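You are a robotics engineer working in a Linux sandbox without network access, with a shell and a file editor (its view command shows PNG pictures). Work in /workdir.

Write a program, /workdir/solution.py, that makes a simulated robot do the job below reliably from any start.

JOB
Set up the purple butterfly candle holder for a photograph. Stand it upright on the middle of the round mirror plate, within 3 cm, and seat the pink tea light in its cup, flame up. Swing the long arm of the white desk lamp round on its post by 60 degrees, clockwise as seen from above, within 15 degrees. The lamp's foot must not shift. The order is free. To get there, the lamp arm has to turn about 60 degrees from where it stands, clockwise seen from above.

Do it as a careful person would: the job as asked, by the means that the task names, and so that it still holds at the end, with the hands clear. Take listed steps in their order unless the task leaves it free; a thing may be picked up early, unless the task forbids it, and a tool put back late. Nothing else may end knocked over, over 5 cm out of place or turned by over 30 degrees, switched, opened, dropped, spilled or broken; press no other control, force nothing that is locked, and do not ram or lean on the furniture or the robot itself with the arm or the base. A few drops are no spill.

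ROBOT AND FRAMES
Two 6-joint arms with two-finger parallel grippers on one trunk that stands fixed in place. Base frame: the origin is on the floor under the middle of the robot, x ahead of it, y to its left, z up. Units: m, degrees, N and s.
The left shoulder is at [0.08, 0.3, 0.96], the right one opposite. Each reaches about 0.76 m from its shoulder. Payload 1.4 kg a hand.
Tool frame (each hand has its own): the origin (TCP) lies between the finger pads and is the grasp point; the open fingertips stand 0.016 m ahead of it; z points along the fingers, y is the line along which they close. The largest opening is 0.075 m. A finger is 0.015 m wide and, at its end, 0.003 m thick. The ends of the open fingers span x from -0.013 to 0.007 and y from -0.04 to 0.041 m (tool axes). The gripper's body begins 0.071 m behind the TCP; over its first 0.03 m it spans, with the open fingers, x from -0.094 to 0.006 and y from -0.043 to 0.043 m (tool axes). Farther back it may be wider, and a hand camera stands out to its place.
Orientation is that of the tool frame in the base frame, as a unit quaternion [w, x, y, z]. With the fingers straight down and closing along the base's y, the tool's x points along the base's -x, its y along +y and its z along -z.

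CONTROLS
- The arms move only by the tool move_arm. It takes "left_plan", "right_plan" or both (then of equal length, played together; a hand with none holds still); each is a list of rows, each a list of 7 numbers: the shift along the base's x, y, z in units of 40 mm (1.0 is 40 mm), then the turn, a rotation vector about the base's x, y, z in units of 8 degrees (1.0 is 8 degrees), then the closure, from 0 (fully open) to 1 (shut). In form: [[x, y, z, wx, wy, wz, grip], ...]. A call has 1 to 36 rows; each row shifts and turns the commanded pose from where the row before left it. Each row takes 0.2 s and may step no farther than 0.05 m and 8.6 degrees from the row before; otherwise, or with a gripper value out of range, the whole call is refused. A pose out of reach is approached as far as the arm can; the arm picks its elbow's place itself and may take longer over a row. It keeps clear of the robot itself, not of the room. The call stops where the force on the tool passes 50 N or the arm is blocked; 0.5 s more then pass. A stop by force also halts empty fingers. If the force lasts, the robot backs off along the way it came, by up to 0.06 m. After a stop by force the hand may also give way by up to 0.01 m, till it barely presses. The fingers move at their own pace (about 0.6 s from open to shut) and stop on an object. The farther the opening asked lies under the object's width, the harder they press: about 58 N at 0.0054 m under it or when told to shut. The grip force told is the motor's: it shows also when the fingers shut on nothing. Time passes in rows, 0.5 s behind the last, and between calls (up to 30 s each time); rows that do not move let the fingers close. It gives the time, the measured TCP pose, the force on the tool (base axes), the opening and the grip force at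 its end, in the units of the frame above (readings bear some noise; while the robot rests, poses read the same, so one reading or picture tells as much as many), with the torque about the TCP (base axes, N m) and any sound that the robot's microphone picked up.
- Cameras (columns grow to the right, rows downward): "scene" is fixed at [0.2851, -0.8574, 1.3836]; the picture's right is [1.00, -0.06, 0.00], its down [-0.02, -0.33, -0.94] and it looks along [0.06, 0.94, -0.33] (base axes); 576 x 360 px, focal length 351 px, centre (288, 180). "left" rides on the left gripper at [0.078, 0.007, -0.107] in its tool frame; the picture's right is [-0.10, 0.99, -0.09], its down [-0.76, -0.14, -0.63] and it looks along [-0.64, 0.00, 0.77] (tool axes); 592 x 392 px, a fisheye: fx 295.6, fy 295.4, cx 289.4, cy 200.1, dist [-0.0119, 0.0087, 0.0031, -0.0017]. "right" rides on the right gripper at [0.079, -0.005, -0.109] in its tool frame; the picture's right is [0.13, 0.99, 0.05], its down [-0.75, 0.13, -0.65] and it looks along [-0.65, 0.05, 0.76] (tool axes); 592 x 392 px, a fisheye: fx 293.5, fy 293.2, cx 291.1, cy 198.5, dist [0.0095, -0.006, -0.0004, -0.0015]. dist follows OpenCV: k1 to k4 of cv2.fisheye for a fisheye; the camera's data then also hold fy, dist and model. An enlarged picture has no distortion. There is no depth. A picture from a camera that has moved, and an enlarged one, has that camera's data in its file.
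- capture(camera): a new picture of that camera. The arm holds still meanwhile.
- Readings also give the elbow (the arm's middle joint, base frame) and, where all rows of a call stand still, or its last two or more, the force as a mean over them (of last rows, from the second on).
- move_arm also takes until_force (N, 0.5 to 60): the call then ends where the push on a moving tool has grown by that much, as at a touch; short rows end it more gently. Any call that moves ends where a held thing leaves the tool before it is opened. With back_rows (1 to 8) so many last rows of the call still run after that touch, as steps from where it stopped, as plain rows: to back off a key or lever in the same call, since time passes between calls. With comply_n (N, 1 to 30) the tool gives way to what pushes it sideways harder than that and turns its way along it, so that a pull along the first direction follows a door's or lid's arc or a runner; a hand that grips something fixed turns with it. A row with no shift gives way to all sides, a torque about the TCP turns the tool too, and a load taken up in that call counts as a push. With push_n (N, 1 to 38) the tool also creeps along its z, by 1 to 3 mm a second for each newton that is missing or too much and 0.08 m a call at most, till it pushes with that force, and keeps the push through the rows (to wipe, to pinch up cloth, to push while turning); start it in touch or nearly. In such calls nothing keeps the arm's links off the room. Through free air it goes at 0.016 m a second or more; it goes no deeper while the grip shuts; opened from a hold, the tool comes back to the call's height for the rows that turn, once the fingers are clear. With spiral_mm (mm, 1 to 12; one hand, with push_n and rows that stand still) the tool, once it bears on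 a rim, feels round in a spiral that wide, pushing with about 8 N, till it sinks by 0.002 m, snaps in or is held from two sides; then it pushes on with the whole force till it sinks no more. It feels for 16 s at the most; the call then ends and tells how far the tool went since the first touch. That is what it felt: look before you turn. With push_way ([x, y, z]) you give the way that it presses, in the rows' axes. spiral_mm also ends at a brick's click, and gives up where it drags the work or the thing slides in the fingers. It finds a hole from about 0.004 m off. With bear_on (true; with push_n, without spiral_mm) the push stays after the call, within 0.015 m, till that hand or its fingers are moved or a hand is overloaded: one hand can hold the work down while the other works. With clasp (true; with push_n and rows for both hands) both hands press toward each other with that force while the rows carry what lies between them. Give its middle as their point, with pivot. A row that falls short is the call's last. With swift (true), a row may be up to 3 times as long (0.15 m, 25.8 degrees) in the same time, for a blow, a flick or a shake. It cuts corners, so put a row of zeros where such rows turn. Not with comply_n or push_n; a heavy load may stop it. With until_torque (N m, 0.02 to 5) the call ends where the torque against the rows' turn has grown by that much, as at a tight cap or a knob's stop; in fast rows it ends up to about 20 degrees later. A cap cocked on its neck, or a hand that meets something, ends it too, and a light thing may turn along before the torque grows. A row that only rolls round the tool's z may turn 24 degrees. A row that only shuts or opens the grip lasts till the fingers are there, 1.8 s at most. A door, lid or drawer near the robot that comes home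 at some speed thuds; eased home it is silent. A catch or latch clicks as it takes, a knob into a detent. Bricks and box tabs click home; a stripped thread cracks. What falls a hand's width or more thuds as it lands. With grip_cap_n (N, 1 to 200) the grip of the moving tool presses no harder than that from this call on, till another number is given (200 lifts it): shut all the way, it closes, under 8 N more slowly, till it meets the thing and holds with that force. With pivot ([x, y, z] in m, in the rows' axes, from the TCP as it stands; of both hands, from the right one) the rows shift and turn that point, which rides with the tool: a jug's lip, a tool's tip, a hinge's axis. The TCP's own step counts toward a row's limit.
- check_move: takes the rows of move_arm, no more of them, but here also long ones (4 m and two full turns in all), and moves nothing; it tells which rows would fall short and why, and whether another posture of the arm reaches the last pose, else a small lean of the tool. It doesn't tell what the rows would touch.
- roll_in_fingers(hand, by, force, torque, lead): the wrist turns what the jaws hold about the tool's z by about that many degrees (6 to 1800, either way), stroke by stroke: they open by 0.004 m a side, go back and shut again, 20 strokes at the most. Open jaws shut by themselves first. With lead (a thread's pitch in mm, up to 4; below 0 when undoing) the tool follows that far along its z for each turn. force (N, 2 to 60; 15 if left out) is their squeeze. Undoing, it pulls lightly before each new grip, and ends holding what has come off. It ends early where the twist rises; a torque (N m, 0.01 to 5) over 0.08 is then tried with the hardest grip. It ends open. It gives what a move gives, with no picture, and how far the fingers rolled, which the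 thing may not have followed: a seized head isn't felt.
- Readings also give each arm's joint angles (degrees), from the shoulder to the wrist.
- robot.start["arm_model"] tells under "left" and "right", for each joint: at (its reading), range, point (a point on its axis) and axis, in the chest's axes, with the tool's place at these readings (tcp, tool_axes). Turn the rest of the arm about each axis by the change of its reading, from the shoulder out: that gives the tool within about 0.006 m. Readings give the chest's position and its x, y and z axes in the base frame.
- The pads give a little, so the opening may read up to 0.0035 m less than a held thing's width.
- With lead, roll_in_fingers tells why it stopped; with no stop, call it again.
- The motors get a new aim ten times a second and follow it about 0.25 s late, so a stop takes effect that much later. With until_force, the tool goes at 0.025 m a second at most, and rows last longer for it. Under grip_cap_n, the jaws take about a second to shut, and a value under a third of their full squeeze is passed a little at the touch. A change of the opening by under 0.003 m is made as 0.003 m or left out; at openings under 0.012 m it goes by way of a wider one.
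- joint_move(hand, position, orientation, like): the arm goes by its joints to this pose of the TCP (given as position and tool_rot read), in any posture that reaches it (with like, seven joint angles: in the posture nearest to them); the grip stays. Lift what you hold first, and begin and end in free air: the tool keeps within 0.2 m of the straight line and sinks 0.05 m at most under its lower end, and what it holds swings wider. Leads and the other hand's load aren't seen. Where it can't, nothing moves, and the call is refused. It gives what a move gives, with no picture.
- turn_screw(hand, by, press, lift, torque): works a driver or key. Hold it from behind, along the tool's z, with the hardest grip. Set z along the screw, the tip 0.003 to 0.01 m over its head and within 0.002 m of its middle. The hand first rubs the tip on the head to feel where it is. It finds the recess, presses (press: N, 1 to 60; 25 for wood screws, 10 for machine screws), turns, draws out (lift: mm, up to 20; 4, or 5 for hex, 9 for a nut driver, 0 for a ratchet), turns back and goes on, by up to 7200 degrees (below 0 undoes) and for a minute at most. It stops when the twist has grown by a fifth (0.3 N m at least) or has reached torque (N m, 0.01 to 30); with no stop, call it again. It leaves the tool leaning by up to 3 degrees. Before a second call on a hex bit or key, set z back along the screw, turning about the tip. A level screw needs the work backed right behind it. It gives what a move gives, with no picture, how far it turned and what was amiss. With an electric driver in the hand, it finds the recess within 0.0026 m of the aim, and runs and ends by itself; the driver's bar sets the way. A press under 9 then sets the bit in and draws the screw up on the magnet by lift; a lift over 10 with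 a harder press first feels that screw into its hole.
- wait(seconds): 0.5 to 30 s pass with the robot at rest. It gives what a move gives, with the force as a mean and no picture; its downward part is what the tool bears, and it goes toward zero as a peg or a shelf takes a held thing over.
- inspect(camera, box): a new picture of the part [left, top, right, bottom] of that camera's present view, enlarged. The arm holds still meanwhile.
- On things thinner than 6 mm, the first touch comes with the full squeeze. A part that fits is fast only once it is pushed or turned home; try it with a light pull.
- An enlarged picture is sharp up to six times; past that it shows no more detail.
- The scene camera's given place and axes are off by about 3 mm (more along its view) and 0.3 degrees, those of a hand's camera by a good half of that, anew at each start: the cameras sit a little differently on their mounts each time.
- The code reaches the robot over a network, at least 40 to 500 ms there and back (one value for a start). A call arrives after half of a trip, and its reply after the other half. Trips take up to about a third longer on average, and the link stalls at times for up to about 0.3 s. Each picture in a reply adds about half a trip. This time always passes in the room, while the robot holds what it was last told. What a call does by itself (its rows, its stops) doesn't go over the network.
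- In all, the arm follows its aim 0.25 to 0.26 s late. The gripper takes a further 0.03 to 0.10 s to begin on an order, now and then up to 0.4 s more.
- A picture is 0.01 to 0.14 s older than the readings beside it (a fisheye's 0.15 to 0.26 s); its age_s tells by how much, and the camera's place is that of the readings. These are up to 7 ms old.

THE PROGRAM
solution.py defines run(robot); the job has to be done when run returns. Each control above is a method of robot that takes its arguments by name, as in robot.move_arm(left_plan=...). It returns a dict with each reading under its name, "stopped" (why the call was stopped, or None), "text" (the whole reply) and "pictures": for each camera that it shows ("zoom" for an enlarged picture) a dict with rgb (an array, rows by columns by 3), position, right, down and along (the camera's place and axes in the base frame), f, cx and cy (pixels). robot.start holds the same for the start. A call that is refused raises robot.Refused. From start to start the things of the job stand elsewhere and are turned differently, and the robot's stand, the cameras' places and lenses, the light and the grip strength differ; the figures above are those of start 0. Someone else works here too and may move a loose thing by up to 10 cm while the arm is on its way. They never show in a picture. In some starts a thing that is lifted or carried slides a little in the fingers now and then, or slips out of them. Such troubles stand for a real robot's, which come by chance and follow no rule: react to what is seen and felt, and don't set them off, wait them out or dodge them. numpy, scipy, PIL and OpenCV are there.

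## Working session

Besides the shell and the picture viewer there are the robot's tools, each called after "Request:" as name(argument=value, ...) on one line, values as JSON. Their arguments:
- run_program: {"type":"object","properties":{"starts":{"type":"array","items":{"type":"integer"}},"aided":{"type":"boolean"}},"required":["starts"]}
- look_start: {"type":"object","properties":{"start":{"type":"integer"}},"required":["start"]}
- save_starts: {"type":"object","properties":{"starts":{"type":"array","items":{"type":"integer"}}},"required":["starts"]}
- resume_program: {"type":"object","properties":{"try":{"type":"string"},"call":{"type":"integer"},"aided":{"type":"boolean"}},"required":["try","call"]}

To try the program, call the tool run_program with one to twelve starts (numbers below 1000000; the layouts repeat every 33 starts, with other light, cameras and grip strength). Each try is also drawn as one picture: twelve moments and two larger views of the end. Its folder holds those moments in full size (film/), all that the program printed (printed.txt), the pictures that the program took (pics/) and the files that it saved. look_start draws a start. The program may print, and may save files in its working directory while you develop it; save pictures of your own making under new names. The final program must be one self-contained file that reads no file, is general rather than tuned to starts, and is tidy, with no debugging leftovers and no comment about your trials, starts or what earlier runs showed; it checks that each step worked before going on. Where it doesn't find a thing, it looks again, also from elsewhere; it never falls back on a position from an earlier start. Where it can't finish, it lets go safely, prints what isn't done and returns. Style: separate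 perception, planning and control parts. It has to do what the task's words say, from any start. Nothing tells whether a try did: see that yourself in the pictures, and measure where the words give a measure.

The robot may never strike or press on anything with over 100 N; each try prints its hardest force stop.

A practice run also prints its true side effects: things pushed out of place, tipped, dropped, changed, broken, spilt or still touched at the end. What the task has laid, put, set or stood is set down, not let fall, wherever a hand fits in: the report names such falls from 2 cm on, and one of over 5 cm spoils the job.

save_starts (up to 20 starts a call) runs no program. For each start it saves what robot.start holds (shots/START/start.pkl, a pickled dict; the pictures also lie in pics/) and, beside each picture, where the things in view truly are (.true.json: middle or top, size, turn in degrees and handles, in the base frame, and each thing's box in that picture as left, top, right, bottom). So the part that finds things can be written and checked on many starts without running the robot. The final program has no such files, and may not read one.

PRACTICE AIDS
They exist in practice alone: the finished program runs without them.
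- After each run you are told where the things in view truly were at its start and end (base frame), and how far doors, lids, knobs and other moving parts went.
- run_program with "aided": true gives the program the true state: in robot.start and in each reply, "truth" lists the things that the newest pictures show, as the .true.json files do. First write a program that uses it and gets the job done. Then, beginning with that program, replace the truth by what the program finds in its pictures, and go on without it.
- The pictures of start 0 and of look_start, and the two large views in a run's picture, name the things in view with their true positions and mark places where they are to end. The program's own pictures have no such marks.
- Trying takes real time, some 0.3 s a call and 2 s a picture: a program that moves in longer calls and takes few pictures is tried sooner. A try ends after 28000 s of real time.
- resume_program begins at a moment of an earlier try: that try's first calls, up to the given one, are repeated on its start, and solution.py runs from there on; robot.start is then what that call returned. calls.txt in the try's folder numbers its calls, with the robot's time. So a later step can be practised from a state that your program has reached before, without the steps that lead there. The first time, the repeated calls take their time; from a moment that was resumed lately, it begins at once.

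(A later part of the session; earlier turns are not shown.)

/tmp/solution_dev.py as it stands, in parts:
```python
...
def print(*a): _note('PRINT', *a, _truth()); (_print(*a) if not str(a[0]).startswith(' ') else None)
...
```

Request:
run_program(starts=[867421,276592,355730,216670,263367,212126,892779,127713,319385,518286,606602,664357])

```text
start 867421: the program ran to its end; ended at 195 s after 112 calls; force stops 0; side effects: none; picture: runs/029_start867421/film.png
truly, at the start (base frame, m): plain butterfly candle holder middle [0.221, -0.1, 0.815], turned -79.0 degrees; mirror candle plate top [0.26, 0.036, 0.764], turned -111.0 degrees; pink battery tea light middle [0.306, 0.248, 0.78], turned -79.0 degrees; plain holder cup top [0.229, -0.099, 0.765], turned -71.0 degrees; lamp arm middle [0.691, -0.104, 1.173], turned to 50.0 degrees (shut -60.0, open 60.0); hot glue stick middle [0.442, 0.337, 0.765], turned 156.0 degrees; hot glue stick middle [0.479, 0.372, 0.765], turned 136.0 degrees; hot glue stick middle [0.475, 0.127, 0.874], turned 21.0 degrees; glue gun switch middle [0.494, 0.134, 0.894], slid to 0.0 (shut 0.0, open 0.007); glue gun trigger middle [0.512, 0.141, 0.839], slid to -0.0 (shut 0.0, open 0.008); cordless glue gun middle [0.529, 0.147, 0.827], turned 21.0 degrees; silicone glue mat middle [0.513, 0.18, 0.762], turned -77.0 degrees; hot glue stick middle [0.447, -0.104, 0.767], turned -96.0 degrees; hot glue stick middle [0.435, -0.1, 0.767], turned -96.0 degrees; hot glue stick middle [0.424, -0.097, 0.767], turned -96.0 degrees; glue stick tray middle [0.437, -0.099, 0.771], turned -96.0 degrees
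truly, at the end (base frame, m): plain butterfly candle holder middle [0.25, 0.039, 0.818], turned -31.0 degrees; mirror candle plate top [0.26, 0.036, 0.764], turned -111.0 degrees; pink battery tea light middle [0.255, 0.045, 0.787], turned -20.0 degrees; plain holder cup top [0.254, 0.045, 0.768], turned -23.0 degrees; lamp arm middle [0.667, 0.122, 1.173], turned to -9.4 degrees (shut -60.0, open 60.0); hot glue stick middle [0.442, 0.337, 0.765], turned 156.0 degrees; hot glue stick middle [0.475, 0.127, 0.874], turned 21.0 degrees; glue gun switch middle [0.494, 0.134, 0.894], slid to 0.0 (shut 0.0, open 0.007); hot glue stick middle [0.479, 0.372, 0.765], turned 136.0 degrees; cordless glue gun middle [0.529, 0.147, 0.827], turned 21.0 degrees; mirror candle plate middle [0.26, 0.036, 0.763], turned -111.0 degrees; silicone glue mat middle [0.513, 0.18, 0.762], turned -77.0 degrees; hot glue stick middle [0.424, -0.097, 0.767], turned -96.0 degrees; hot glue stick middle [0.435, -0.1, 0.767], turned -96.0 degrees; glue stick tray middle [0.437, -0.099, 0.771], turned -96.0 degrees; hot glue stick middle [0.447, -0.104, 0.767], turned -96.0 degrees
truly, parts that move: lamp arm turns from -60 (shut) to 60 (open) degrees: 50 at the start, -9.4 to 50 on the way, -9.4 at the end; glue gun switch slides from 0 (shut) to 7 (open) mm: 0 at the start, 0 to 0 on the way, 0 at the end; glue gun trigger slides from 0 (shut) to 8 (open) mm: -0 at the start, -0 to -0 on the way, -0 at the end; spray paint button slides from 0 (shut) to 2 (open) mm: -0 at the start, -0 to -0 on the way, -0 at the end
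All done.

start 276592: the program ran to its end; ended at 226 s after 147 calls; force stops 0; side effects: none; picture: runs/029_start276592/film.png
truly, at the start (base frame, m): plain butterfly candle holder middle [0.442, -0.253, 0.821], turned -105.0 degrees; mirror candle plate top [0.323, -0.03, 0.77], turned 118.0 degrees; pink battery tea light middle [0.305, 0.183, 0.786], turned 146.0 degrees; plain holder cup top [0.45, -0.255, 0.771], turned -97.0 degrees; lamp arm middle [0.724, -0.119, 1.179], turned to 50.0 degrees (shut -60.0, open 60.0); hot glue stick middle [0.501, 0.353, 0.771], turned 87.0 degrees; hot glue stick middle [0.479, 0.13, 0.88], turned 8.0 degrees; glue gun switch middle [0.499, 0.133, 0.9], slid to 0.0 (shut 0.0, open 0.007); glue gun trigger middle [0.518, 0.135, 0.845], slid to -0.0 (shut 0.0, open 0.008); cordless glue gun middle [0.536, 0.138, 0.833], turned 8.0 degrees; hot glue stick middle [0.564, 0.356, 0.771], turned 112.0 degrees; silicone glue mat middle [0.528, 0.173, 0.768], turned -90.0 degrees; hot glue stick middle [0.476, -0.085, 0.773], turned -57.0 degrees; hot glue stick middle [0.487, -0.08, 0.773], turned -57.0 degrees; glue stick tray middle [0.487, -0.077, 0.776], turned -57.0 degrees; hot glue stick middle [0.499, -0.075, 0.773], turned -57.0 degrees
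truly, at the end (base frame, m): plain butterfly candle holder middle [0.32, -0.035, 0.824], turned -44.0 degrees; mirror candle plate top [0.323, -0.03, 0.77], turned 118.0 degrees; pink battery tea light middle [0.325, -0.029, 0.793], turned 175.0 degrees; plain holder cup top [0.325, -0.03, 0.774], turned -36.0 degrees; lamp arm middle [0.707, 0.103, 1.179], turned to -9.5 degrees (shut -60.0, open 60.0); hot glue stick middle [0.479, 0.13, 0.88], turned 8.0 degrees; glue gun switch middle [0.499, 0.133, 0.9], slid to 0.0 (shut 0.0, open 0.007); hot glue stick middle [0.501, 0.353, 0.771], turned 87.0 degrees; glue gun trigger middle [0.518, 0.135, 0.845], slid to -0.0 (shut 0.0, open 0.008); cordless glue gun middle [0.536, 0.138, 0.833], turned 8.0 degrees; mirror candle plate middle [0.323, -0.03, 0.769], turned 118.0 degrees; hot glue stick middle [0.564, 0.356, 0.771], turned 112.0 degrees; silicone glue mat middle [0.528, 0.173, 0.768], turned -90.0 degrees; hot glue stick middle [0.476, -0.085, 0.773], turned -57.0 degrees; hot glue stick middle [0.487, -0.08, 0.773], turned -57.0 degrees; glue stick tray middle [0.487, -0.077, 0.776], turned -57.0 degrees
truly, parts that move: lamp arm turns from -60 (shut) to 60 (open) degrees: 50 at the start, -9.5 to 50 on the way, -9.5 at the end; glue gun switch slides from 0 (shut) to 7 (open) mm: 0 at the start, 0 to 0 on the way, 0 at the end; glue gun trigger slides from 0 (shut) to 8 (open) mm: -0 at the start, -0 to -0 on the way, -0 at the end
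All done.

start 355730: the program ran to its end; ended at 193 s after 109 calls; force stops 0; side effects: none; picture: runs/029_start355730/film.png
truly, at the start (base frame, m): plain butterfly candle holder middle [0.252, -0.103, 0.824], turned -77.0 degrees; mirror candle plate top [0.289, 0.067, 0.773], turned -138.0 degrees; pink battery tea light middle [0.299, 0.282, 0.788], turned -142.0 degrees; plain holder cup top [0.26, -0.101, 0.774], turned -69.0 degrees; lamp arm middle [0.707, -0.086, 1.182], turned to 50.0 degrees (shut -60.0, open 60.0); hot glue stick middle [0.434, 0.299, 0.774], turned 115.0 degrees; hot glue stick middle [0.49, 0.36, 0.773], turned 142.0 degrees; hot glue stick middle [0.503, 0.124, 0.883], turned 12.0 degrees; glue gun switch middle [0.523, 0.128, 0.903], slid to 0.0 (shut 0.0, open 0.007); cordless glue gun middle [0.56, 0.136, 0.835], turned 12.0 degrees; glue gun trigger middle [0.542, 0.132, 0.848], slid to -0.0 (shut 0.0, open 0.008); silicone glue mat middle [0.549, 0.171, 0.771], turned -85.0 degrees; hot glue stick middle [0.466, -0.097, 0.776], turned -99.0 degrees; hot glue stick middle [0.454, -0.093, 0.776], turned -99.0 degrees; hot glue stick middle [0.479, -0.101, 0.776], turned -99.0 degrees; glue stick tray middle [0.468, -0.095, 0.78], turned -99.0 degrees
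truly, at the end (base frame, m): plain butterfly candle holder middle [0.287, 0.064, 0.827], turned -28.0 degrees; mirror candle plate top [0.289, 0.067, 0.773], turned -138.0 degrees; pink battery tea light middle [0.291, 0.071, 0.795], turned -79.0 degrees; plain holder cup top [0.29, 0.071, 0.777], turned -20.0 degrees; lamp arm middle [0.671, 0.133, 1.182], turned to -9.3 degrees (shut -60.0, open 60.0); hot glue stick middle [0.434, 0.299, 0.774], turned 115.0 degrees; hot glue stick middle [0.49, 0.36, 0.773], turned 142.0 degrees; mirror candle plate middle [0.289, 0.067, 0.771], turned -138.0 degrees; hot glue stick middle [0.503, 0.124, 0.883], turned 12.0 degrees; glue gun switch middle [0.523, 0.128, 0.903], slid to 0.0 (shut 0.0, open 0.007); hot glue stick middle [0.454, -0.093, 0.776], turned -99.0 degrees; cordless glue gun middle [0.56, 0.136, 0.835], turned 12.0 degrees; hot glue stick middle [0.466, -0.097, 0.776], turned -99.0 degrees; glue stick tray middle [0.468, -0.095, 0.78], turned -99.0 degrees; hot glue stick middle [0.479, -0.101, 0.776], turned -99.0 degrees; jewelled butterfly candle holder middle [0.529, 0.532, 0.788], turned 120.0 degrees
truly, parts that move: lamp arm turns from -60 (shut) to 60 (open) degrees: 50 at the start, -9.3 to 50 on the way, -9.3 at the end; glue gun switch slides from 0 (shut) to 7 (open) mm: 0 at the start, 0 to 0 on the way, 0 at the end; glue gun trigger slides from 0 (shut) to 8 (open) mm: -0 at the start, -0 to -0 on the way, -0 at the end
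All done.

start 216670: the program ran to its end; ended at 246 s after 126 calls; force stops 0; side effects: none; picture: runs/029_start216670/film.png
truly, at the start (base frame, m): plain butterfly candle holder middle [0.247, -0.254, 0.813], turned -96.0 degrees; mirror candle plate top [0.327, -0.057, 0.763], turned 176.0 degrees; pink battery tea light middle [0.22, 0.028, 0.778], turned -12.0 degrees; plain holder cup top [0.255, -0.255, 0.764], turned -88.0 degrees; lamp arm middle [0.656, -0.157, 1.171], turned to 50.0 degrees (shut -60.0, open 60.0); hot glue stick middle [0.458, 0.299, 0.763], turned 131.0 degrees; hot glue stick middle [0.469, 0.332, 0.763], turned 136.0 degrees; hot glue stick middle [0.529, 0.117, 0.872], turned -1.0 degrees; glue gun charger cord middle [0.592, -0.232, 0.768]; glue gun switch middle [0.549, 0.117, 0.892], slid to 0.0 (shut 0.0, open 0.007); hot glue stick middle [0.424, -0.091, 0.765], turned -104.0 degrees; hot glue stick middle [0.413, -0.086, 0.765], turned -104.0 degrees; glue stick tray middle [0.414, -0.084, 0.769], turned -104.0 degrees; hot glue stick middle [0.402, -0.081, 0.765], turned -104.0 degrees; glue gun charger middle [0.527, -0.115, 0.77], turned -84.0 degrees; cordless glue gun middle [0.587, 0.116, 0.825], turned -1.0 degrees
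truly, at the end (base frame, m): plain butterfly candle holder middle [0.327, -0.056, 0.816], turned -15.0 degrees; mirror candle plate top [0.327, -0.057, 0.763], turned 176.0 degrees; pink battery tea light middle [0.329, -0.048, 0.785], turned 35.0 degrees; plain holder cup top [0.329, -0.048, 0.767], turned -7.0 degrees; lamp arm middle [0.646, 0.065, 1.171], turned to -9.5 degrees (shut -60.0, open 60.0); hot glue stick middle [0.458, 0.299, 0.763], turned 131.0 degrees; hot glue stick middle [0.469, 0.332, 0.763], turned 136.0 degrees; hot glue stick middle [0.529, 0.117, 0.872], turned -1.0 degrees; mirror candle plate middle [0.327, -0.057, 0.761], turned 176.0 degrees; hot glue stick middle [0.402, -0.081, 0.765], turned -104.0 degrees; hot glue stick middle [0.413, -0.086, 0.765], turned -104.0 degrees; glue stick tray middle [0.414, -0.084, 0.769], turned -104.0 degrees; hot glue stick middle [0.424, -0.091, 0.765], turned -104.0 degrees; jewelled butterfly candle holder middle [0.558, 0.492, 0.778], turned 150.0 degrees; glue gun trigger middle [0.568, 0.117, 0.837], slid to -0.0 (shut 0.0, open 0.008); cordless glue gun middle [0.587, 0.116, 0.825], turned -1.0 degrees
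truly, parts that move: lamp arm turns from -60 (shut) to 60 (open) degrees: 50 at the start, -9.5 to 50 on the way, -9.5 at the end; glue gun switch slides from 0 (shut) to 7 (open) mm: 0 at the start, 0 to 0 on the way, 0 at the end; glue gun trigger slides from 0 (shut) to 8 (open) mm: -0 at the start, -0 to -0 on the way, -0 at the end
Setback: the right arm stopped: stopped in row 5 (right hand): the held thing left the tool; the commanded pose is now the measured one.
All done.

start 263367: the program ran to its end; ended at 250 s after 125 calls; force stops 0; side effects: none; picture: runs/029_start263367/film.png
truly, at the start (base frame, m): plain butterfly candle holder middle [0.232, -0.182, 0.805], turned -103.0 degrees; mirror candle plate top [0.275, 0.014, 0.754], turned 27.0 degrees; pink battery tea light middle [0.416, 0.138, 0.77], turned 3.0 degrees; plain holder cup top [0.24, -0.184, 0.755], turned -95.0 degrees; lamp arm middle [0.677, -0.179, 1.163], turned to 50.0 degrees (shut -60.0, open 60.0); hot glue stick middle [0.508, 0.317, 0.755], turned 119.0 degrees; hot glue stick middle [0.489, 0.23, 0.756], turned 110.0 degrees; hot glue stick middle [0.418, -0.094, 0.757], turned -128.0 degrees; hot glue stick middle [0.409, -0.085, 0.757], turned -128.0 degrees; glue stick tray middle [0.411, -0.084, 0.76], turned -128.0 degrees; hot glue stick middle [0.4, -0.075, 0.757], turned -128.0 degrees; glue gun charger cord middle [0.623, -0.246, 0.76]; hot glue stick middle [0.563, 0.09, 0.864], turned 37.0 degrees; glue gun switch middle [0.579, 0.102, 0.884], slid to 0.0 (shut 0.0, open 0.007); silicone glue mat middle [0.585, 0.152, 0.752], turned -61.0 degrees; cordless glue gun middle [0.61, 0.125, 0.817], turned 37.0 degrees
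truly, at the end (base frame, m): plain butterfly candle holder middle [0.271, 0.023, 0.808], turned -90.0 degrees; mirror candle plate top [0.275, 0.014, 0.754], turned 27.0 degrees; pink battery tea light middle [0.279, 0.023, 0.777], turned -40.0 degrees; plain holder cup top [0.279, 0.023, 0.758], turned -82.0 degrees; lamp arm middle [0.674, 0.044, 1.163], turned to -9.8 degrees (shut -60.0, open 60.0); hot glue stick middle [0.508, 0.317, 0.755], turned 119.0 degrees; hot glue stick middle [0.489, 0.23, 0.756], turned 110.0 degrees; hot glue stick middle [0.418, -0.094, 0.757], turned -128.0 degrees; hot glue stick middle [0.409, -0.085, 0.757], turned -128.0 degrees; glue stick tray middle [0.411, -0.084, 0.76], turned -128.0 degrees; hot glue stick middle [0.4, -0.075, 0.757], turned -128.0 degrees; mirror candle plate middle [0.275, 0.014, 0.753], turned 27.0 degrees; hot glue stick middle [0.563, 0.09, 0.864], turned 37.0 degrees
truly, parts that move: lamp arm turns from -60 (shut) to 60 (open) degrees: 50 at the start, -9.8 to 50 on the way, -9.8 at the end; glue gun switch slides from 0 (shut) to 7 (open) mm: 0 at the start, 0 to 0 on the way, 0 at the end
Setback: the right arm stopped: stopped in row 11 (right hand): the held thing left the tool; the commanded pose is now the measured one.
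All done.

start 212126: the program ran to its end; ended at 212 s after 114 calls; force stops 0; side effects: none; picture: runs/029_start212126/film.png
truly, at the start (base frame, m): plain butterfly candle holder middle [0.356, -0.243, 0.815], turned -99.0 degrees; mirror candle plate top [0.388, 0.13, 0.764], turned 161.0 degrees; pink battery tea light middle [0.437, 0.251, 0.78], turned -93.0 degrees; plain holder cup top [0.364, -0.245, 0.765], turned -91.0 degrees; lamp arm middle [0.749, -0.121, 1.173], turned to 50.0 degrees (shut -60.0, open 60.0); mirror candle plate middle [0.388, 0.13, 0.763], turned 161.0 degrees; hot glue stick middle [0.577, 0.316, 0.766], turned 116.0 degrees; hot glue stick middle [0.612, 0.146, 0.874], turned 19.0 degrees; glue gun switch middle [0.631, 0.153, 0.894], slid to 0.0 (shut 0.0, open 0.007); hot glue stick middle [0.65, 0.312, 0.766], turned 82.0 degrees; cordless glue gun middle [0.667, 0.165, 0.827], turned 19.0 degrees; glue gun trigger middle [0.649, 0.159, 0.839], slid to -0.0 (shut 0.0, open 0.008); silicone glue mat middle [0.652, 0.198, 0.762], turned -79.0 degrees; hot glue stick middle [0.508, -0.011, 0.767], turned -136.0 degrees; hot glue stick middle [0.495, 0.008, 0.767], turned -136.0 degrees; hot glue stick middle [0.501, -0.001, 0.767], turned -136.0 degrees
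truly, at the end (base frame, m): plain butterfly candle holder middle [0.382, 0.134, 0.818], turned -151.0 degrees; mirror candle plate top [0.388, 0.13, 0.764], turned 161.0 degrees; pink battery tea light middle [0.386, 0.126, 0.787], turned -165.0 degrees; plain holder cup top [0.385, 0.126, 0.768], turned -143.0 degrees; lamp arm middle [0.751, 0.104, 1.173], turned to -10.2 degrees (shut -60.0, open 60.0); mirror candle plate middle [0.388, 0.13, 0.763], turned 161.0 degrees; hot glue stick middle [0.577, 0.316, 0.766], turned 116.0 degrees; hot glue stick middle [0.612, 0.146, 0.874], turned 19.0 degrees; glue gun switch middle [0.631, 0.153, 0.894], slid to 0.0 (shut 0.0, open 0.007)
truly, parts that move: lamp arm turns from -60 (shut) to 60 (open) degrees: 50 at the start, -10.2 to 50 on the way, -10.2 at the end; glue gun switch slides from 0 (shut) to 7 (open) mm: 0 at the start, 0 to 0 on the way, 0 at the end; glue gun trigger slides from 0 (shut) to 8 (open) mm: -0 at the start, -0 to -0 on the way, -0 at the end
All done.

start 892779: the program ran to its end; ended at 221 s after 115 calls; force stops 0; side effects: none; picture: runs/029_start892779/film.png
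truly, at the start (base frame, m): plain butterfly candle holder middle [0.414, -0.248, 0.823], turned -86.0 degrees; mirror candle plate top [0.382, 0.08, 0.773], turned -91.0 degrees; pink battery tea light middle [0.317, 0.243, 0.788], turned -62.0 degrees; plain holder cup top [0.422, -0.248, 0.774], turned -78.0 degrees; lamp arm middle [0.712, -0.124, 1.181], turned to 50.0 degrees (shut -60.0, open 60.0); hot glue stick middle [0.511, 0.308, 0.774], turned 158.0 degrees; hot glue stick middle [0.569, 0.344, 0.773], turned 173.0 degrees; hot glue stick middle [0.547, 0.126, 0.882], turned -1.0 degrees; glue gun switch middle [0.567, 0.126, 0.903], slid to 0.0 (shut 0.0, open 0.007); mirror candle plate middle [0.382, 0.08, 0.771], turned -91.0 degrees; cordless glue gun middle [0.605, 0.125, 0.835], turned -1.0 degrees; glue gun trigger middle [0.586, 0.126, 0.847], slid to -0.0 (shut 0.0, open 0.008); hot glue stick middle [0.487, -0.083, 0.775], turned -91.0 degrees; hot glue stick middle [0.498, -0.085, 0.775], turned -91.0 degrees; glue stick tray middle [0.499, -0.083, 0.778], turned -91.0 degrees; hot glue stick middle [0.51, -0.087, 0.775], turned -91.0 degrees
truly, at the end (base frame, m): plain butterfly candle holder middle [0.374, 0.08, 0.826], turned -154.0 degrees; mirror candle plate top [0.382, 0.08, 0.773], turned -91.0 degrees; pink battery tea light middle [0.378, 0.074, 0.795], turned -118.0 degrees; plain holder cup top [0.378, 0.073, 0.777], turned -146.0 degrees; lamp arm middle [0.714, 0.098, 1.181], turned to -9.5 degrees (shut -60.0, open 60.0); hot glue stick middle [0.511, 0.308, 0.774], turned 158.0 degrees; mirror candle plate middle [0.382, 0.08, 0.771], turned -91.0 degrees; hot glue stick middle [0.547, 0.126, 0.882], turned -1.0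 degrees; glue gun switch middle [0.567, 0.126, 0.903], slid to 0.0 (shut 0.0, open 0.007); hot glue stick middle [0.569, 0.344, 0.773], turned 173.0 degrees; hot glue stick middle [0.487, -0.083, 0.775], turned -91.0 degrees; glue gun trigger middle [0.586, 0.126, 0.847], slid to -0.0 (shut 0.0, open 0.008); hot glue stick middle [0.498, -0.085, 0.775], turned -91.0 degrees; cordless glue gun middle [0.605, 0.125, 0.835], turned -1.0 degrees; glue stick tray middle [0.499, -0.083, 0.778], turned -91.0 degrees; hot glue stick middle [0.51, -0.087, 0.775], turned -91.0 degrees
truly, parts that move: lamp arm turns from -60 (shut) to 60 (open) degrees: 50 at the start, -9.5 to 50 on the way, -9.5 at the end; glue gun switch slides from 0 (shut) to 7 (open) mm: 0 at the start, 0 to 0 on the way, 0 at the end; glue gun trigger slides from 0 (shut) to 8 (open) mm: -0 at the start, -0 to -0 on the way, -0 at the end
All done.

start 127713: the program ran to its end; ended at 214 s after 143 calls; force stops 0; side effects: none; picture: runs/029_start127713/film.png
truly, at the start (base frame, m): plain butterfly candle holder middle [0.46, 0.102, 0.815], turned -58.0 degrees; mirror candle plate top [0.29, 0.302, 0.764], turned -119.0 degrees; pink battery tea light middle [0.212, 0.389, 0.78], turned -99.0 degrees; plain holder cup top [0.467, 0.107, 0.765], turned -50.0 degrees; lamp arm middle [0.666, 0.385, 1.173], turned to 50.0 degrees (shut -60.0, open 60.0); hot glue stick middle [0.426, 0.268, 0.767], turned -61.0 degrees; hot glue stick middle [0.438, 0.272, 0.767], turned -61.0 degrees; glue stick tray middle [0.437, 0.274, 0.77], turned -61.0 degrees; hot glue stick middle [0.45, 0.276, 0.767], turned -61.0 degrees; mirror candle plate middle [0.29, 0.302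, 0.763], turned -119.0 degrees; hot glue stick middle [0.391, 0.463, 0.874], turned 67.0 degrees; glue gun charger middle [0.532, 0.293, 0.772], turned -37.0 degrees; glue gun switch middle [0.399, 0.482, 0.894], slid to 0.0 (shut 0.0, open 0.007); cordless glue gun middle [0.414, 0.517, 0.827], turned 67.0 degrees; silicone glue mat middle [0.379, 0.527, 0.762], turned -31.0 degrees; glue gun charger cord middle [0.667, 0.268, 0.77]
truly, at the end (base frame, m): plain butterfly candle holder middle [0.279, 0.296, 0.818], turned 6.0 degrees; mirror candle plate top [0.29, 0.301, 0.764], turned -119.0 degrees; pink battery tea light middle [0.278, 0.304, 0.787], turned -7.0 degrees; plain holder cup top [0.278, 0.304, 0.768], turned 14.0 degrees; lamp arm middle [0.506, 0.544, 1.173], turned to -10.3 degrees (shut -60.0, open 60.0); hot glue stick middle [0.391, 0.463, 0.874], turned 67.0 degrees; glue gun switch middle [0.399, 0.482, 0.894], slid to 0.0 (shut 0.0, open 0.007); mirror candle plate middle [0.29, 0.301, 0.763], turned -119.0 degrees; cordless glue gun middle [0.414, 0.517, 0.827], turned 67.0 degrees; hot glue stick middle [0.426, 0.268, 0.767], turned -61.0 degrees; glue stick tray middle [0.437, 0.274, 0.77], turned -61.0 degrees; hot glue stick middle [0.438, 0.272, 0.767], turned -61.0 degrees; hot glue stick middle [0.45, 0.276, 0.767], turned -61.0 degrees; silicone glue mat middle [0.379, 0.527, 0.762], turned -31.0 degrees; hot glue stick middle [0.209, 0.586, 0.765], turned 168.0 degrees; glue gun charger middle [0.532, 0.293, 0.772], turned -37.0 degrees
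truly, parts that move: lamp arm turns from -60 (shut) to 60 (open) degrees: 50 at the start, -10.3 to 50 on the way, -10.3 at the end; glue gun switch slides from 0 (shut) to 7 (open) mm: 0 at the start, 0 to 0 on the way, 0 at the end; glue gun trigger slides from 0 (shut) to 8 (open) mm: -0 at the start, -0 to -0 on the way, -0 at the end; spray paint button slides from 0 (shut) to 2 (open) mm: -0 at the start, -0 to -0 on the way, -0 at the end
All done.

start 319385: the program ran to its end; ended at 214 s after 114 calls; force stops 0; side effects: none; picture: runs/029_start319385/film.png
truly, at the start (base frame, m): plain butterfly candle holder middle [0.309, -0.166, 0.813], turned -75.0 degrees; mirror candle plate top [0.224, 0.031, 0.762], turned 144.0 degrees; pink battery tea light middle [0.198, 0.205, 0.778], turned -119.0 degrees; plain holder cup top [0.317, -0.163, 0.763], turned -67.0 degrees; lamp arm middle [0.654, -0.173, 1.171], turned to 50.0 degrees (shut -60.0, open 60.0); hot glue stick middle [0.482, 0.299, 0.763], turned 143.0 degrees; hot glue stick middle [0.466, 0.247, 0.764], turned 114.0 degrees; glue gun charger cord middle [0.589, -0.245, 0.768]; hot glue stick middle [0.446, -0.097, 0.765], turned -93.0 degrees; hot glue stick middle [0.435, -0.094, 0.765], turned -93.0 degrees; hot glue stick middle [0.458, -0.099, 0.765], turned -93.0 degrees; glue stick tray middle [0.447, -0.095, 0.769], turned -93.0 degrees; silicone glue mat middle [0.553, 0.125, 0.76], turned -66.0 degrees; glue gun charger middle [0.55, -0.112, 0.77], turned -98.0 degrees; glue gun switch middle [0.543, 0.076, 0.892], slid to 0.0 (shut 0.0, open 0.007); hot glue stick middle [0.526, 0.066, 0.872], turned 32.0 degrees
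truly, at the end (base frame, m): plain butterfly candle holder middle [0.217, 0.03, 0.816], turned -91.0 degrees; mirror candle plate top [0.22, 0.029, 0.762], turned 143.0 degrees; pink battery tea light middle [0.225, 0.029, 0.785], turned -119.0 degrees; plain holder cup top [0.225, 0.03, 0.766], turned -83.0 degrees; lamp arm middle [0.647, 0.048, 1.171], turned to -9.3 degrees (shut -60.0, open 60.0); hot glue stick middle [0.466, 0.247, 0.764], turned 114.0 degrees; hot glue stick middle [0.482, 0.299, 0.763], turned 143.0 degrees; mirror candle plate middle [0.22, 0.029, 0.761], turned 143.0 degrees; hot glue stick middle [0.435, -0.094, 0.765], turned -93.0 degrees; hot glue stick middle [0.446, -0.097, 0.765], turned -93.0 degrees; three-stone rhinestone strip middle [0.487, 0.536, 0.761], turned -147.0 degrees; glue stick tray middle [0.447, -0.095, 0.769], turned -93.0 degrees; hot glue stick middle [0.458, -0.099, 0.765], turned -93.0 degrees; hot glue stick middle [0.526, 0.066, 0.872], turned 32.0 degrees; jewelled butterfly candle holder middle [0.557, 0.476, 0.778], turned 143.0 degrees; four-stone rhinestone strip middle [0.518, 0.543, 0.761], turned 103.0 degrees
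truly, parts that move: lamp arm turns from -60 (shut) to 60 (open) degrees: 50 at the start, -9.3 to 50 on the way, -9.3 at the end; glue gun switch slides from 0 (shut) to 7 (open) mm: 0 at the start, 0 to 0 on the way, 0 at the end; glue gun trigger slides from 0 (shut) to 8 (open) mm: -0 at the start, -0 to -0 on the way, -0 at the end
All done.

start 518286: the program ran to its end; ended at 272 s after 124 calls; force stops 0; side effects: none; picture: runs/029_start518286/film.png
truly, at the start (base frame, m): plain butterfly candle holder middle [0.362, -0.256, 0.814], turned -104.0 degrees; mirror candle plate top [0.332, -0.015, 0.764], turned 116.0 degrees; pink battery tea light middle [0.375, 0.322, 0.779], turned 33.0 degrees; plain holder cup top [0.37, -0.257, 0.765], turned -96.0 degrees; lamp arm middle [0.718, -0.093, 1.173], turned to 50.0 degrees (shut -60.0, open 60.0); hot glue stick middle [0.493, 0.38, 0.764], turned -176.0 degrees; hot glue stick middle [0.533, 0.305, 0.766], turned 88.0 degrees; hot glue stick middle [0.515, 0.124, 0.874], turned 21.0 degrees; glue gun switch middle [0.534, 0.132, 0.894], slid to 0.0 (shut 0.0, open 0.007); glue gun trigger middle [0.552, 0.139, 0.839], slid to -0.0 (shut 0.0, open 0.008); cordless glue gun middle [0.569, 0.145, 0.826], turned 21.0 degrees; silicone glue mat middle [0.553, 0.178, 0.762], turned -76.0 degrees; hot glue stick middle [0.463, -0.067, 0.766], turned -76.0 degrees; hot glue stick middle [0.475, -0.066, 0.766], turned -76.0 degrees; glue stick tray middle [0.475, -0.064, 0.77], turned -76.0 degrees; hot glue stick middle [0.486, -0.065, 0.766], turned -76.0 degrees
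truly, at the end (base frame, m): plain butterfly candle holder middle [0.332, -0.019, 0.817], turned -13.0 degrees; mirror candle plate top [0.332, -0.015, 0.764], turned 116.0 degrees; pink battery tea light middle [0.333, -0.011, 0.786], turned 105.0 degrees; plain holder cup top [0.334, -0.011, 0.768], turned -5.0 degrees; lamp arm middle [0.687, 0.129, 1.173], turned to -10.3 degrees (shut -60.0, open 60.0); hot glue stick middle [0.493, 0.38, 0.764], turned -176.0 degrees; hot glue stick middle [0.515, 0.124, 0.874], turned 21.0 degrees; hot glue stick middle [0.533, 0.305, 0.766], turned 88.0 degrees; mirror candle plate middle [0.332, -0.015, 0.762], turned 116.0 degrees; glue gun trigger middle [0.552, 0.139, 0.839], slid to -0.0 (shut 0.0, open 0.008); hot glue stick middle [0.463, -0.067, 0.766], turned -76.0 degrees; cordless glue gun middle [0.569, 0.145, 0.826], turned 21.0 degrees; hot glue stick middle [0.475, -0.066, 0.766], turned -76.0 degrees; glue stick tray middle [0.475, -0.064, 0.77], turned -76.0 degrees; hot glue stick middle [0.486, -0.065, 0.766], turned -76.0 degrees; silicone glue mat middle [0.553, 0.178, 0.762], turned -76.0 degrees
truly, parts that move: lamp arm turns from -60 (shut) to 60 (open) degrees: 50 at the start, -10.3 to 50 on the way, -10.3 at the end; glue gun switch slides from 0 (shut) to 7 (open) mm: 0 at the start, 0 to 0 on the way, 0 at the end; glue gun trigger slides from 0 (shut) to 8 (open) mm: -0 at the start, -0 to -0 on the way, -0 at the end
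All done.

start 606602: the program ran to its end; ended at 219 s after 122 calls; force stops 0; side effects: none; picture: runs/029_start606602/film.png
truly, at the start (base frame, m): plain butterfly candle holder middle [0.49, -0.262, 0.817], turned -109.0 degrees; mirror candle plate top [0.361, 0.065, 0.766], turned -14.0 degrees; pink battery tea light middle [0.295, 0.237, 0.782], turned -77.0 degrees; plain holder cup top [0.497, -0.265, 0.767], turned -101.0 degrees; lamp arm middle [0.748, -0.15, 1.175], turned to 50.0 degrees (shut -60.0, open 60.0); hot glue stick middle [0.506, 0.268, 0.767], turned 72.0 degrees; hot glue stick middle [0.52, 0.169, 0.876], turned -32.0 degrees; hot glue stick middle [0.552, 0.303, 0.767], turned 89.0 degrees; glue gun switch middle [0.537, 0.158, 0.896], slid to 0.0 (shut 0.0, open 0.007); cordless glue gun middle [0.569, 0.138, 0.828], turned -32.0 degrees; glue gun trigger middle [0.553, 0.148, 0.841], slid to -0.0 (shut 0.0, open 0.008); silicone glue mat middle [0.585, 0.17, 0.764], turned -130.0 degrees; mirror candle plate middle [0.361, 0.065, 0.765], turned -14.0 degrees; hot glue stick middle [0.509, -0.068, 0.768], turned -87.0 degrees; hot glue stick middle [0.521, -0.069, 0.768], turned -87.0 degrees; glue stick tray middle [0.522, -0.067, 0.771], turned -87.0 degrees
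truly, at the end (base frame, m): plain butterfly candle holder middle [0.352, 0.063, 0.82], turned 3.0 degrees; mirror candle plate top [0.36, 0.064, 0.766], turned -14.0 degrees; pink battery tea light middle [0.352, 0.072, 0.789], turned 8.0 degrees; plain holder cup top [0.352, 0.071, 0.77], turned 11.0 degrees; lamp arm middle [0.733, 0.075, 1.175], turned to -10.4 degrees (shut -60.0, open 60.0); hot glue stick middle [0.52, 0.169, 0.876], turned -32.0 degrees; hot glue stick middle [0.506, 0.268, 0.767], turned 72.0 degrees; glue gun switch middle [0.537, 0.158, 0.896], slid to 0.0 (shut 0.0, open 0.007); mirror candle plate middle [0.36, 0.064, 0.765], turned -14.0 degrees; hot glue stick middle [0.552, 0.303, 0.767], turned 89.0 degrees; cordless glue gun middle [0.569, 0.138, 0.828], turned -32.0 degrees; glue gun trigger middle [0.553, 0.148, 0.841], slid to -0.0 (shut 0.0, open 0.008)
truly, parts that move: lamp arm turns from -60 (shut) to 60 (open) degrees: 50 at the start, -10.4 to 50 on the way, -10.4 at the end; glue gun switch slides from 0 (shut) to 7 (open) mm: 0 at the start, 0 to 0 on the way, 0 at the end; glue gun trigger slides from 0 (shut) to 8 (open) mm: -0 at the start, -0 to -0 on the way, -0 at the end; spray paint button slides from 0 (shut) to 2 (open) mm: -0 at the start, -0 to -0 on the way, -0 at the end
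All done.

start 664357: the program ran to its end; ended at 201 s after 105 calls; force stops 0; side effects: none; picture: runs/029_start664357/film.png
truly, at the start (base frame, m): plain butterfly candle holder middle [0.374, -0.095, 0.818], turned -76.0 degrees; mirror candle plate top [0.334, 0.031, 0.767], turned -31.0 degrees; pink battery tea light middle [0.372, 0.256, 0.783], turned 102.0 degrees; plain holder cup top [0.382, -0.093, 0.768], turned -68.0 degrees; lamp arm middle [0.69, -0.082, 1.176], turned to 50.0 degrees (shut -60.0, open 60.0); hot glue stick middle [0.431, 0.352, 0.769], turned 118.0 degrees; hot glue stick middle [0.468, 0.165, 0.877], turned 5.0 degrees; glue gun switch middle [0.488, 0.166, 0.897], slid to 0.0 (shut 0.0, open 0.007); glue gun trigger middle [0.508, 0.168, 0.842], slid to -0.0 (shut 0.0, open 0.008); cordless glue gun middle [0.526, 0.169, 0.83], turned 5.0 degrees; hot glue stick middle [0.503, 0.405, 0.768], turned 120.0 degrees; silicone glue mat middle [0.52, 0.205, 0.765], turned -93.0 degrees; mirror candle plate middle [0.334, 0.031, 0.766], turned -31.0 degrees; glue gun charger cord middle [0.639, -0.159, 0.773]; hot glue stick middle [0.445, -0.02, 0.77], turned -73.0 degrees; hot glue stick middle [0.457, -0.019, 0.77], turned -73.0 degrees
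truly, at the end (base frame, m): plain butterfly candle holder middle [0.332, 0.037, 0.821], turned -88.0 degrees; mirror candle plate top [0.334, 0.031, 0.767], turned -31.0 degrees; pink battery tea light middle [0.34, 0.037, 0.79], turned 87.0 degrees; plain holder cup top [0.34, 0.037, 0.771], turned -80.0 degrees; lamp arm middle [0.663, 0.139, 1.176], turned to -9.5 degrees (shut -60.0, open 60.0); hot glue stick middle [0.431, 0.352, 0.769], turned 118.0 degrees; hot glue stick middle [0.468, 0.165, 0.877], turned 5.0 degrees; glue gun trigger middle [0.508, 0.168, 0.842], slid to -0.0 (shut 0.0, open 0.008); cordless glue gun middle [0.526, 0.169, 0.83], turned 5.0 degrees; hot glue stick middle [0.503, 0.405, 0.768], turned 120.0 degrees; silicone glue mat middle [0.52, 0.205, 0.765], turned -93.0 degrees; mirror candle plate middle [0.334, 0.031, 0.766], turned -31.0 degrees; three-stone rhinestone strip middle [0.436, 0.62, 0.766], turned -151.0 degrees; four-stone rhinestone strip middle [0.468, 0.624, 0.766], turned 98.0 degrees; jewelled butterfly candle holder middle [0.545, 0.556, 0.783], turned 151.0 degrees; four-stone rhinestone strip middle [0.464, 0.645, 0.766], turned 98.0 degrees
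truly, parts that move: lamp arm turns from -60 (shut) to 60 (open) degrees: 50 at the start, -9.5 to 50 on the way, -9.5 at the end; glue gun switch slides from 0 (shut) to 7 (open) mm: 0 at the start, 0 to 0 on the way, 0 at the end; glue gun trigger slides from 0 (shut) to 8 (open) mm: -0 at the start, -0 to -0 on the way, -0 at the end
All done.
```

```bash
cd /workdir && python -c "
import numpy as np
d={867421:((.25,.039,.818),(.26,.036,.764),(.255,.045,.787),(.254,.045,.768),-9.4,(.26,.036)),
276592:((.32,-.035,.824),(.323,-.03,.77),(.325,-.029,.793),(.325,-.03,.774),-9.5,(.323,-.03)),
355730:((.287,.064,.827),(.289,.067,.773),(.291,.071,.795),(.29,.071,.777),-9.3,(.289,.067)),
216670:((.327,-.056,.816),(.327,-.057,.763),(.329,-.048,.785),(.329,-.048,.767),-9.5,(.327,-.057)),
263367:((.271,.023,.808),(.275,.014,.754),(.279,.023,.777),(.279,.023,.758),-9.8,(.275,.014)),
212126:((.382,.134,.818),(.388,.13,.764),(.386,.126,.787),(.385,.126,.768),-10.2,(.388,.13)),
892779:((.374,.08,.826),(.382,.08,.773),(.378,.074,.795),(.378,.073,.777),-9.5,(.382,.08)),
127713:((.279,.296,.818),(.29,.301,.764),(.278,.304,.787),(.278,.304,.768),-10.3,(.29,.302)),
319385:((.217,.03,.816),(.22,.029,.762),(.225,.029,.785),(.225,.03,.766),-9.3,(.224,.031)),
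518286:((.332,-.019,.817),(.332,-.015,.764),(.333,-.011,.786),(.334,-.011,.768),-10.3,(.332,-.015)),
606602:((.352,.063,.82),(.36,.064,.766),(.352,.072,.789),(.352,.071,.77),-10.4,(.361,.065)),
664357:((.332,.037,.821),(.334,.031,.767),(.34,.037,.79),(.34,.037,.771),-9.5,(.334,.031))}
for s,(h,m,l,c,a,m0) in d.items():
    h,m,l,c=map(np.array,(h,m,l,c))
    print(s,'holder-mirror mm %.0f'%(1e3*np.hypot(*(h-m)[:2])),'dz %.0f'%(1e3*(h-m)[2]),'light-cup mm %.0f dz %.0f'%(1e3*np.hypot(*(l-c)[:2]),1e3*(l-c)[2]),'lamp %.1f'%(a-50),'mirror moved %.0f'%(1e3*np.hypot(*(m[:2]-m0))))
"; for s in 216670 263367; do echo == $s; ls runs/029_start$s; grep -n -i -B3 -A3 "left the tool\|stopped" runs/029_start$s/calls.txt | cut -c1-200 | head -20; done; md5sum solution.py
```

```text
867421 holder-mirror mm 10 dz 54 light-cup mm 1 dz 19 lamp -59.4 mirror moved 0
276592 holder-mirror mm 6 dz 54 light-cup mm 1 dz 19 lamp -59.5 mirror moved 0
355730 holder-mirror mm 4 dz 54 light-cup mm 1 dz 18 lamp -59.3 mirror moved 0
216670 holder-mirror mm 1 dz 53 light-cup mm 0 dz 18 lamp -59.5 mirror moved 0
263367 holder-mirror mm 10 dz 54 light-cup mm 0 dz 19 lamp -59.8 mirror moved 0
212126 holder-mirror mm 7 dz 54 light-cup mm 1 dz 19 lamp -60.2 mirror moved 0
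892779 holder-mirror mm 8 dz 53 light-cup mm 1 dz 18 lamp -59.5 mirror moved 0
127713 holder-mirror mm 12 dz 54 light-cup mm 0 dz 19 lamp -60.3 mirror moved 1
319385 holder-mirror mm 3 dz 54 light-cup mm 1 dz 19 lamp -59.3 mirror moved 4
518286 holder-mirror mm 4 dz 53 light-cup mm 1 dz 18 lamp -60.3 mirror moved 0
606602 holder-mirror mm 8 dz 54 light-cup mm 1 dz 19 lamp -60.4 mirror moved 1
664357 holder-mirror mm 6 dz 54 light-cup mm 0 dz 19 lamp -59.5 mirror moved 0
== 216670
calls.txt
film
film.png
pics
printed.txt
solution.py
== 263367
calls.txt
film
film.png
pics
printed.txt
solution.py
51985ea50552c018ec5fea92ad1a0218  solution.py
```

View /workdir/runs/029_start216670/film.png

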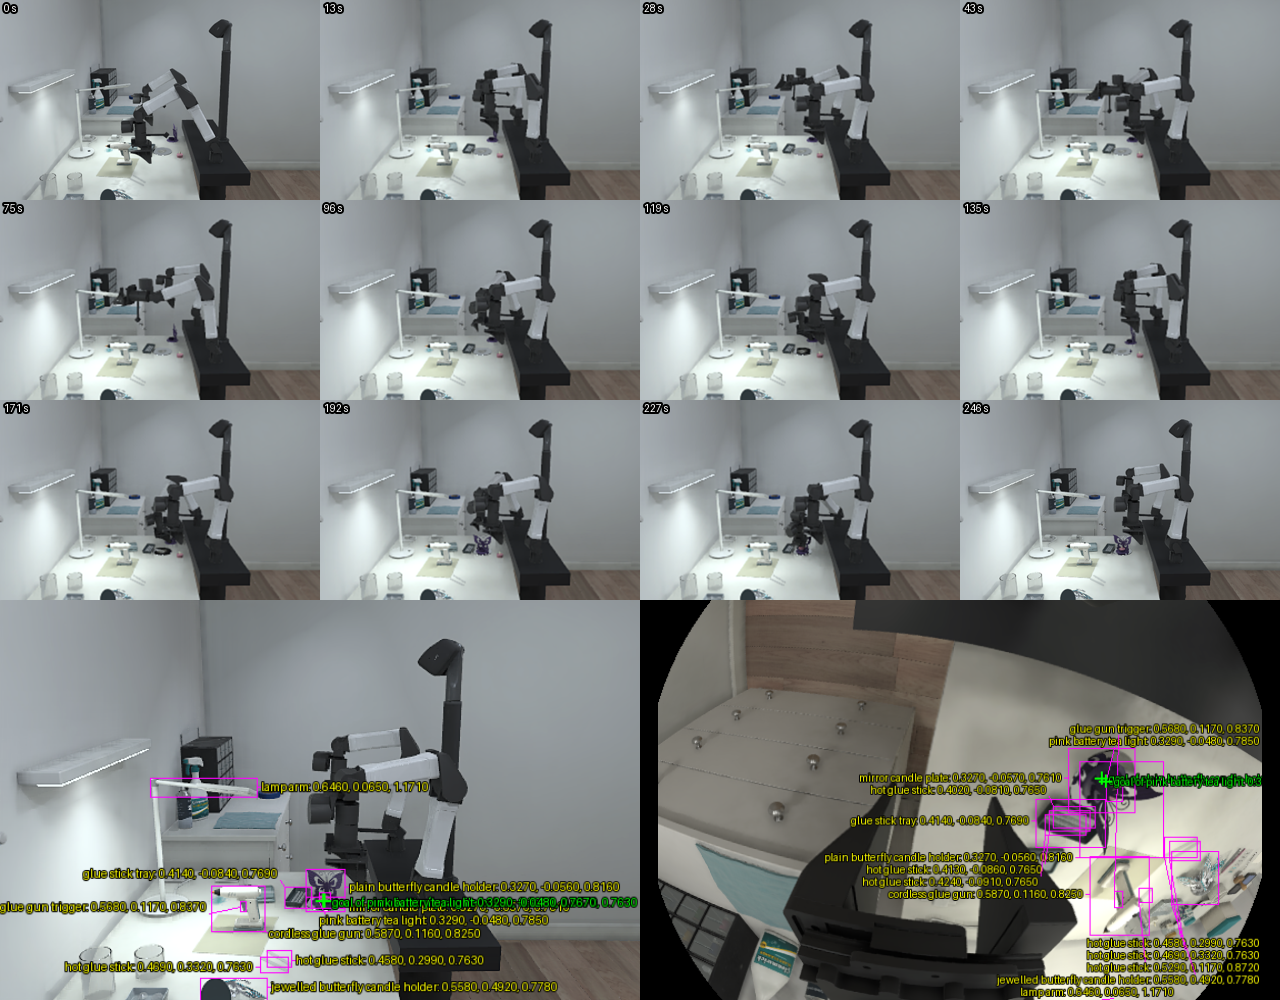

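View /workdir/runs/029_start263367/film.png

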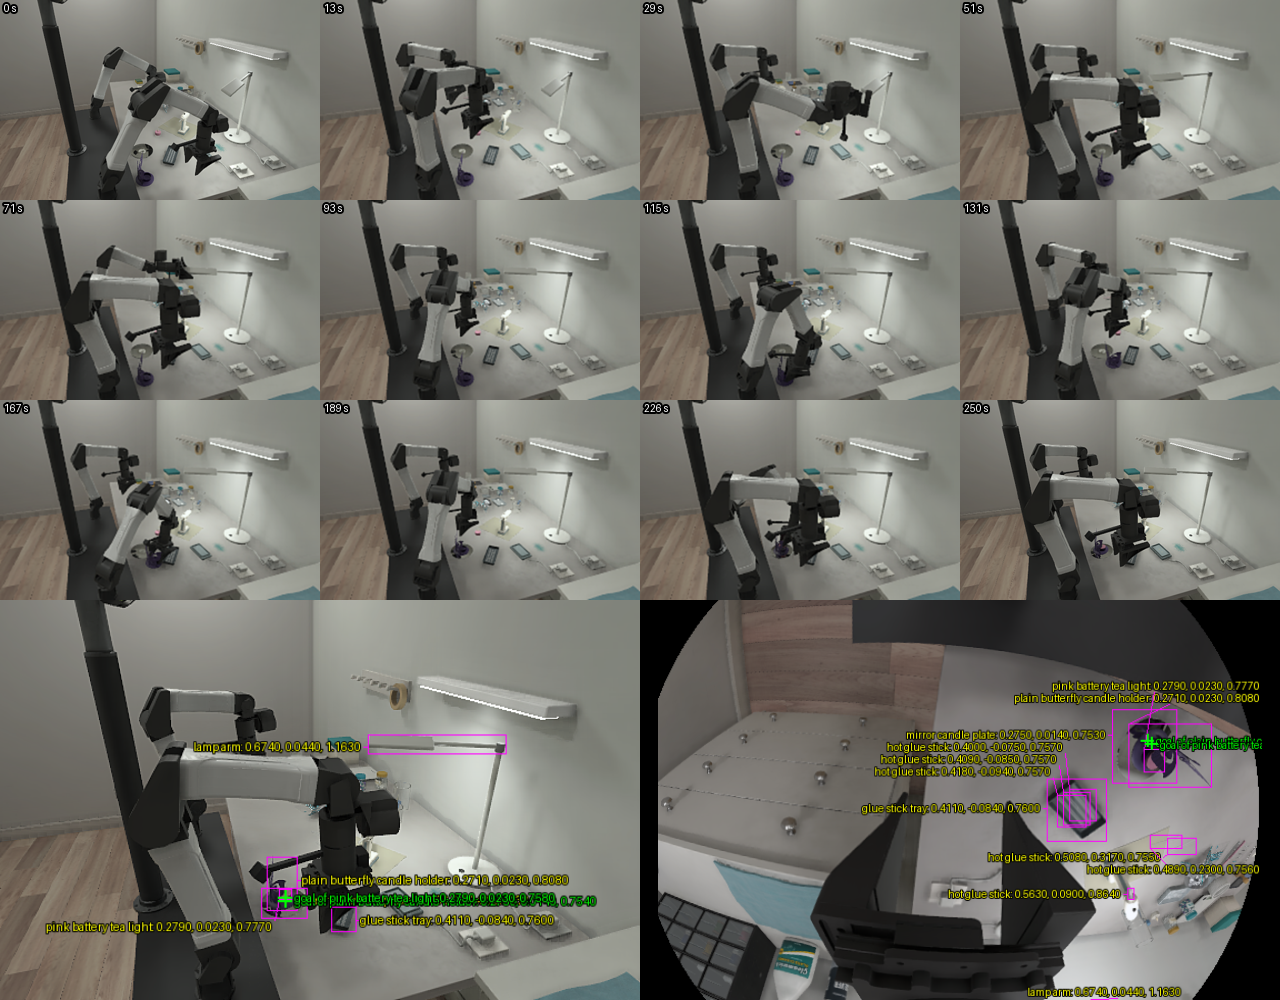

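```bash
cd /workdir && for s in 216670 263367; do echo == $s; sed -n '44,66p' runs/029_start$s/calls.txt | cut -c1-110; done; ls runs/029_start216670/film; python - <<'E'
import glob,cv2,numpy as np
rows=[]
for d in sorted(glob.glob('runs/029_start*')):
    f=sorted(glob.glob(d+'/film/*'))
    f=[x for x in f if x.endswith(('png','jpg'))]
    print(d,len(f),f[0].split('/')[-1],f[-1].split('/')[-1],cv2.imread(f[0]).shape)
E
```

```text
== 216670
44 118.8 s move_arm
45 119.8 s move_arm
46 121.1 s move_arm
47 121.3 s inspect
48 123.5 s move_arm
49 124.5 s move_arm
50 126.2 s move_arm
51 129.1 s move_arm
52 132.3 s move_arm
53 135.4 s move_arm
54 135.6 s capture
55 137.2 s capture
56 148.2 s move_arm
57 151.5 s move_arm
58 151.8 s capture
59 161.6 s move_arm
60 161.9 s capture
61 162.6 s inspect
62 165.0 s move_arm
63 167.4 s move_arm
64 167.6 s inspect
65 169.6 s move_arm
66 170.9 s move_arm
== 263367
44 116.6 s move_arm
45 117.9 s move_arm
46 118.1 s inspect
47 122.2 s move_arm
48 123.1 s move_arm
49 125.2 s move_arm
50 128.2 s move_arm
51 131.3 s move_arm
52 134.2 s move_arm
53 134.5 s capture
54 136.0 s capture
55 145.6 s move_arm
56 149.3 s move_arm
57 149.6 s capture
58 158.2 s move_arm
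59 158.4 s capture
60 159.1 s inspect
61 161.4 s move_arm
62 163.9 s move_arm
63 164.2 s inspect
64 166.1 s move_arm
65 167.4 s move_arm
66 169.6 s move_arm
00_0s.png
01_13s.png
02_28s.png
03_43s.png
04_75s.png
05_96s.png
06_119s.png
07_135s.png
08_171s.png
09_192s.png
10_227s.png
11_246s.png
runs/029_start127713 12 00_0s.png 11_214s.png (400, 640, 3)
runs/029_start212126 12 00_0s.png 11_212s.png (400, 640, 3)
runs/029_start216670 12 00_0s.png 11_246s.png (400, 640, 3)
runs/029_start263367 12 00_0s.png 11_250s.png (400, 640, 3)
runs/029_start276592 12 00_0s.png 11_226s.png (400, 640, 3)
runs/029_start319385 12 00_0s.png 11_214s.png (400, 640, 3)
runs/029_start355730 12 00_0s.png 11_193s.png (400, 640, 3)
runs/029_start518286 12 00_0s.png 11_272s.png (400, 640, 3)
runs/029_start606602 12 00_0s.png 11_219s.png (400, 640, 3)
runs/029_start664357 12 00_0s.png 11_201s.png (400, 640, 3)
runs/029_start867421 12 00_0s.png 11_195s.png (400, 640, 3)
runs/029_start892779 12 00_0s.png 11_221s.png (400, 640, 3)
```

```bash
cd /workdir && python - <<'E'
import glob,cv2,numpy as np
tiles=[]
def edges(p):
    g=cv2.GaussianBlur(cv2.imread(p,0).astype(np.float32),(0,0),0.7)
    m=np.hypot(cv2.Sobel(g,-1,1,0),cv2.Sobel(g,-1,0,1))
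    return np.clip(m*3,0,255).astype(np.uint8)
for d in sorted(glob.glob('runs/029_start*')):
    f=sorted(glob.glob(d+'/film/*.png'))
    a,b=edges(f[0]),edges(f[-1])
    t=np.dstack([b,b,a]).copy()
    cv2.putText(t,d.split('start')[1],(5,80),0,0.6,(0,255,255),2)
    tiles.append(t[60:380])
cv2.imwrite('dev/foot_overlay.png',np.vstack([np.hstack(tiles[i:i+3]) for i in range(0,12,3)]))
E
```

```text
(no output)
```

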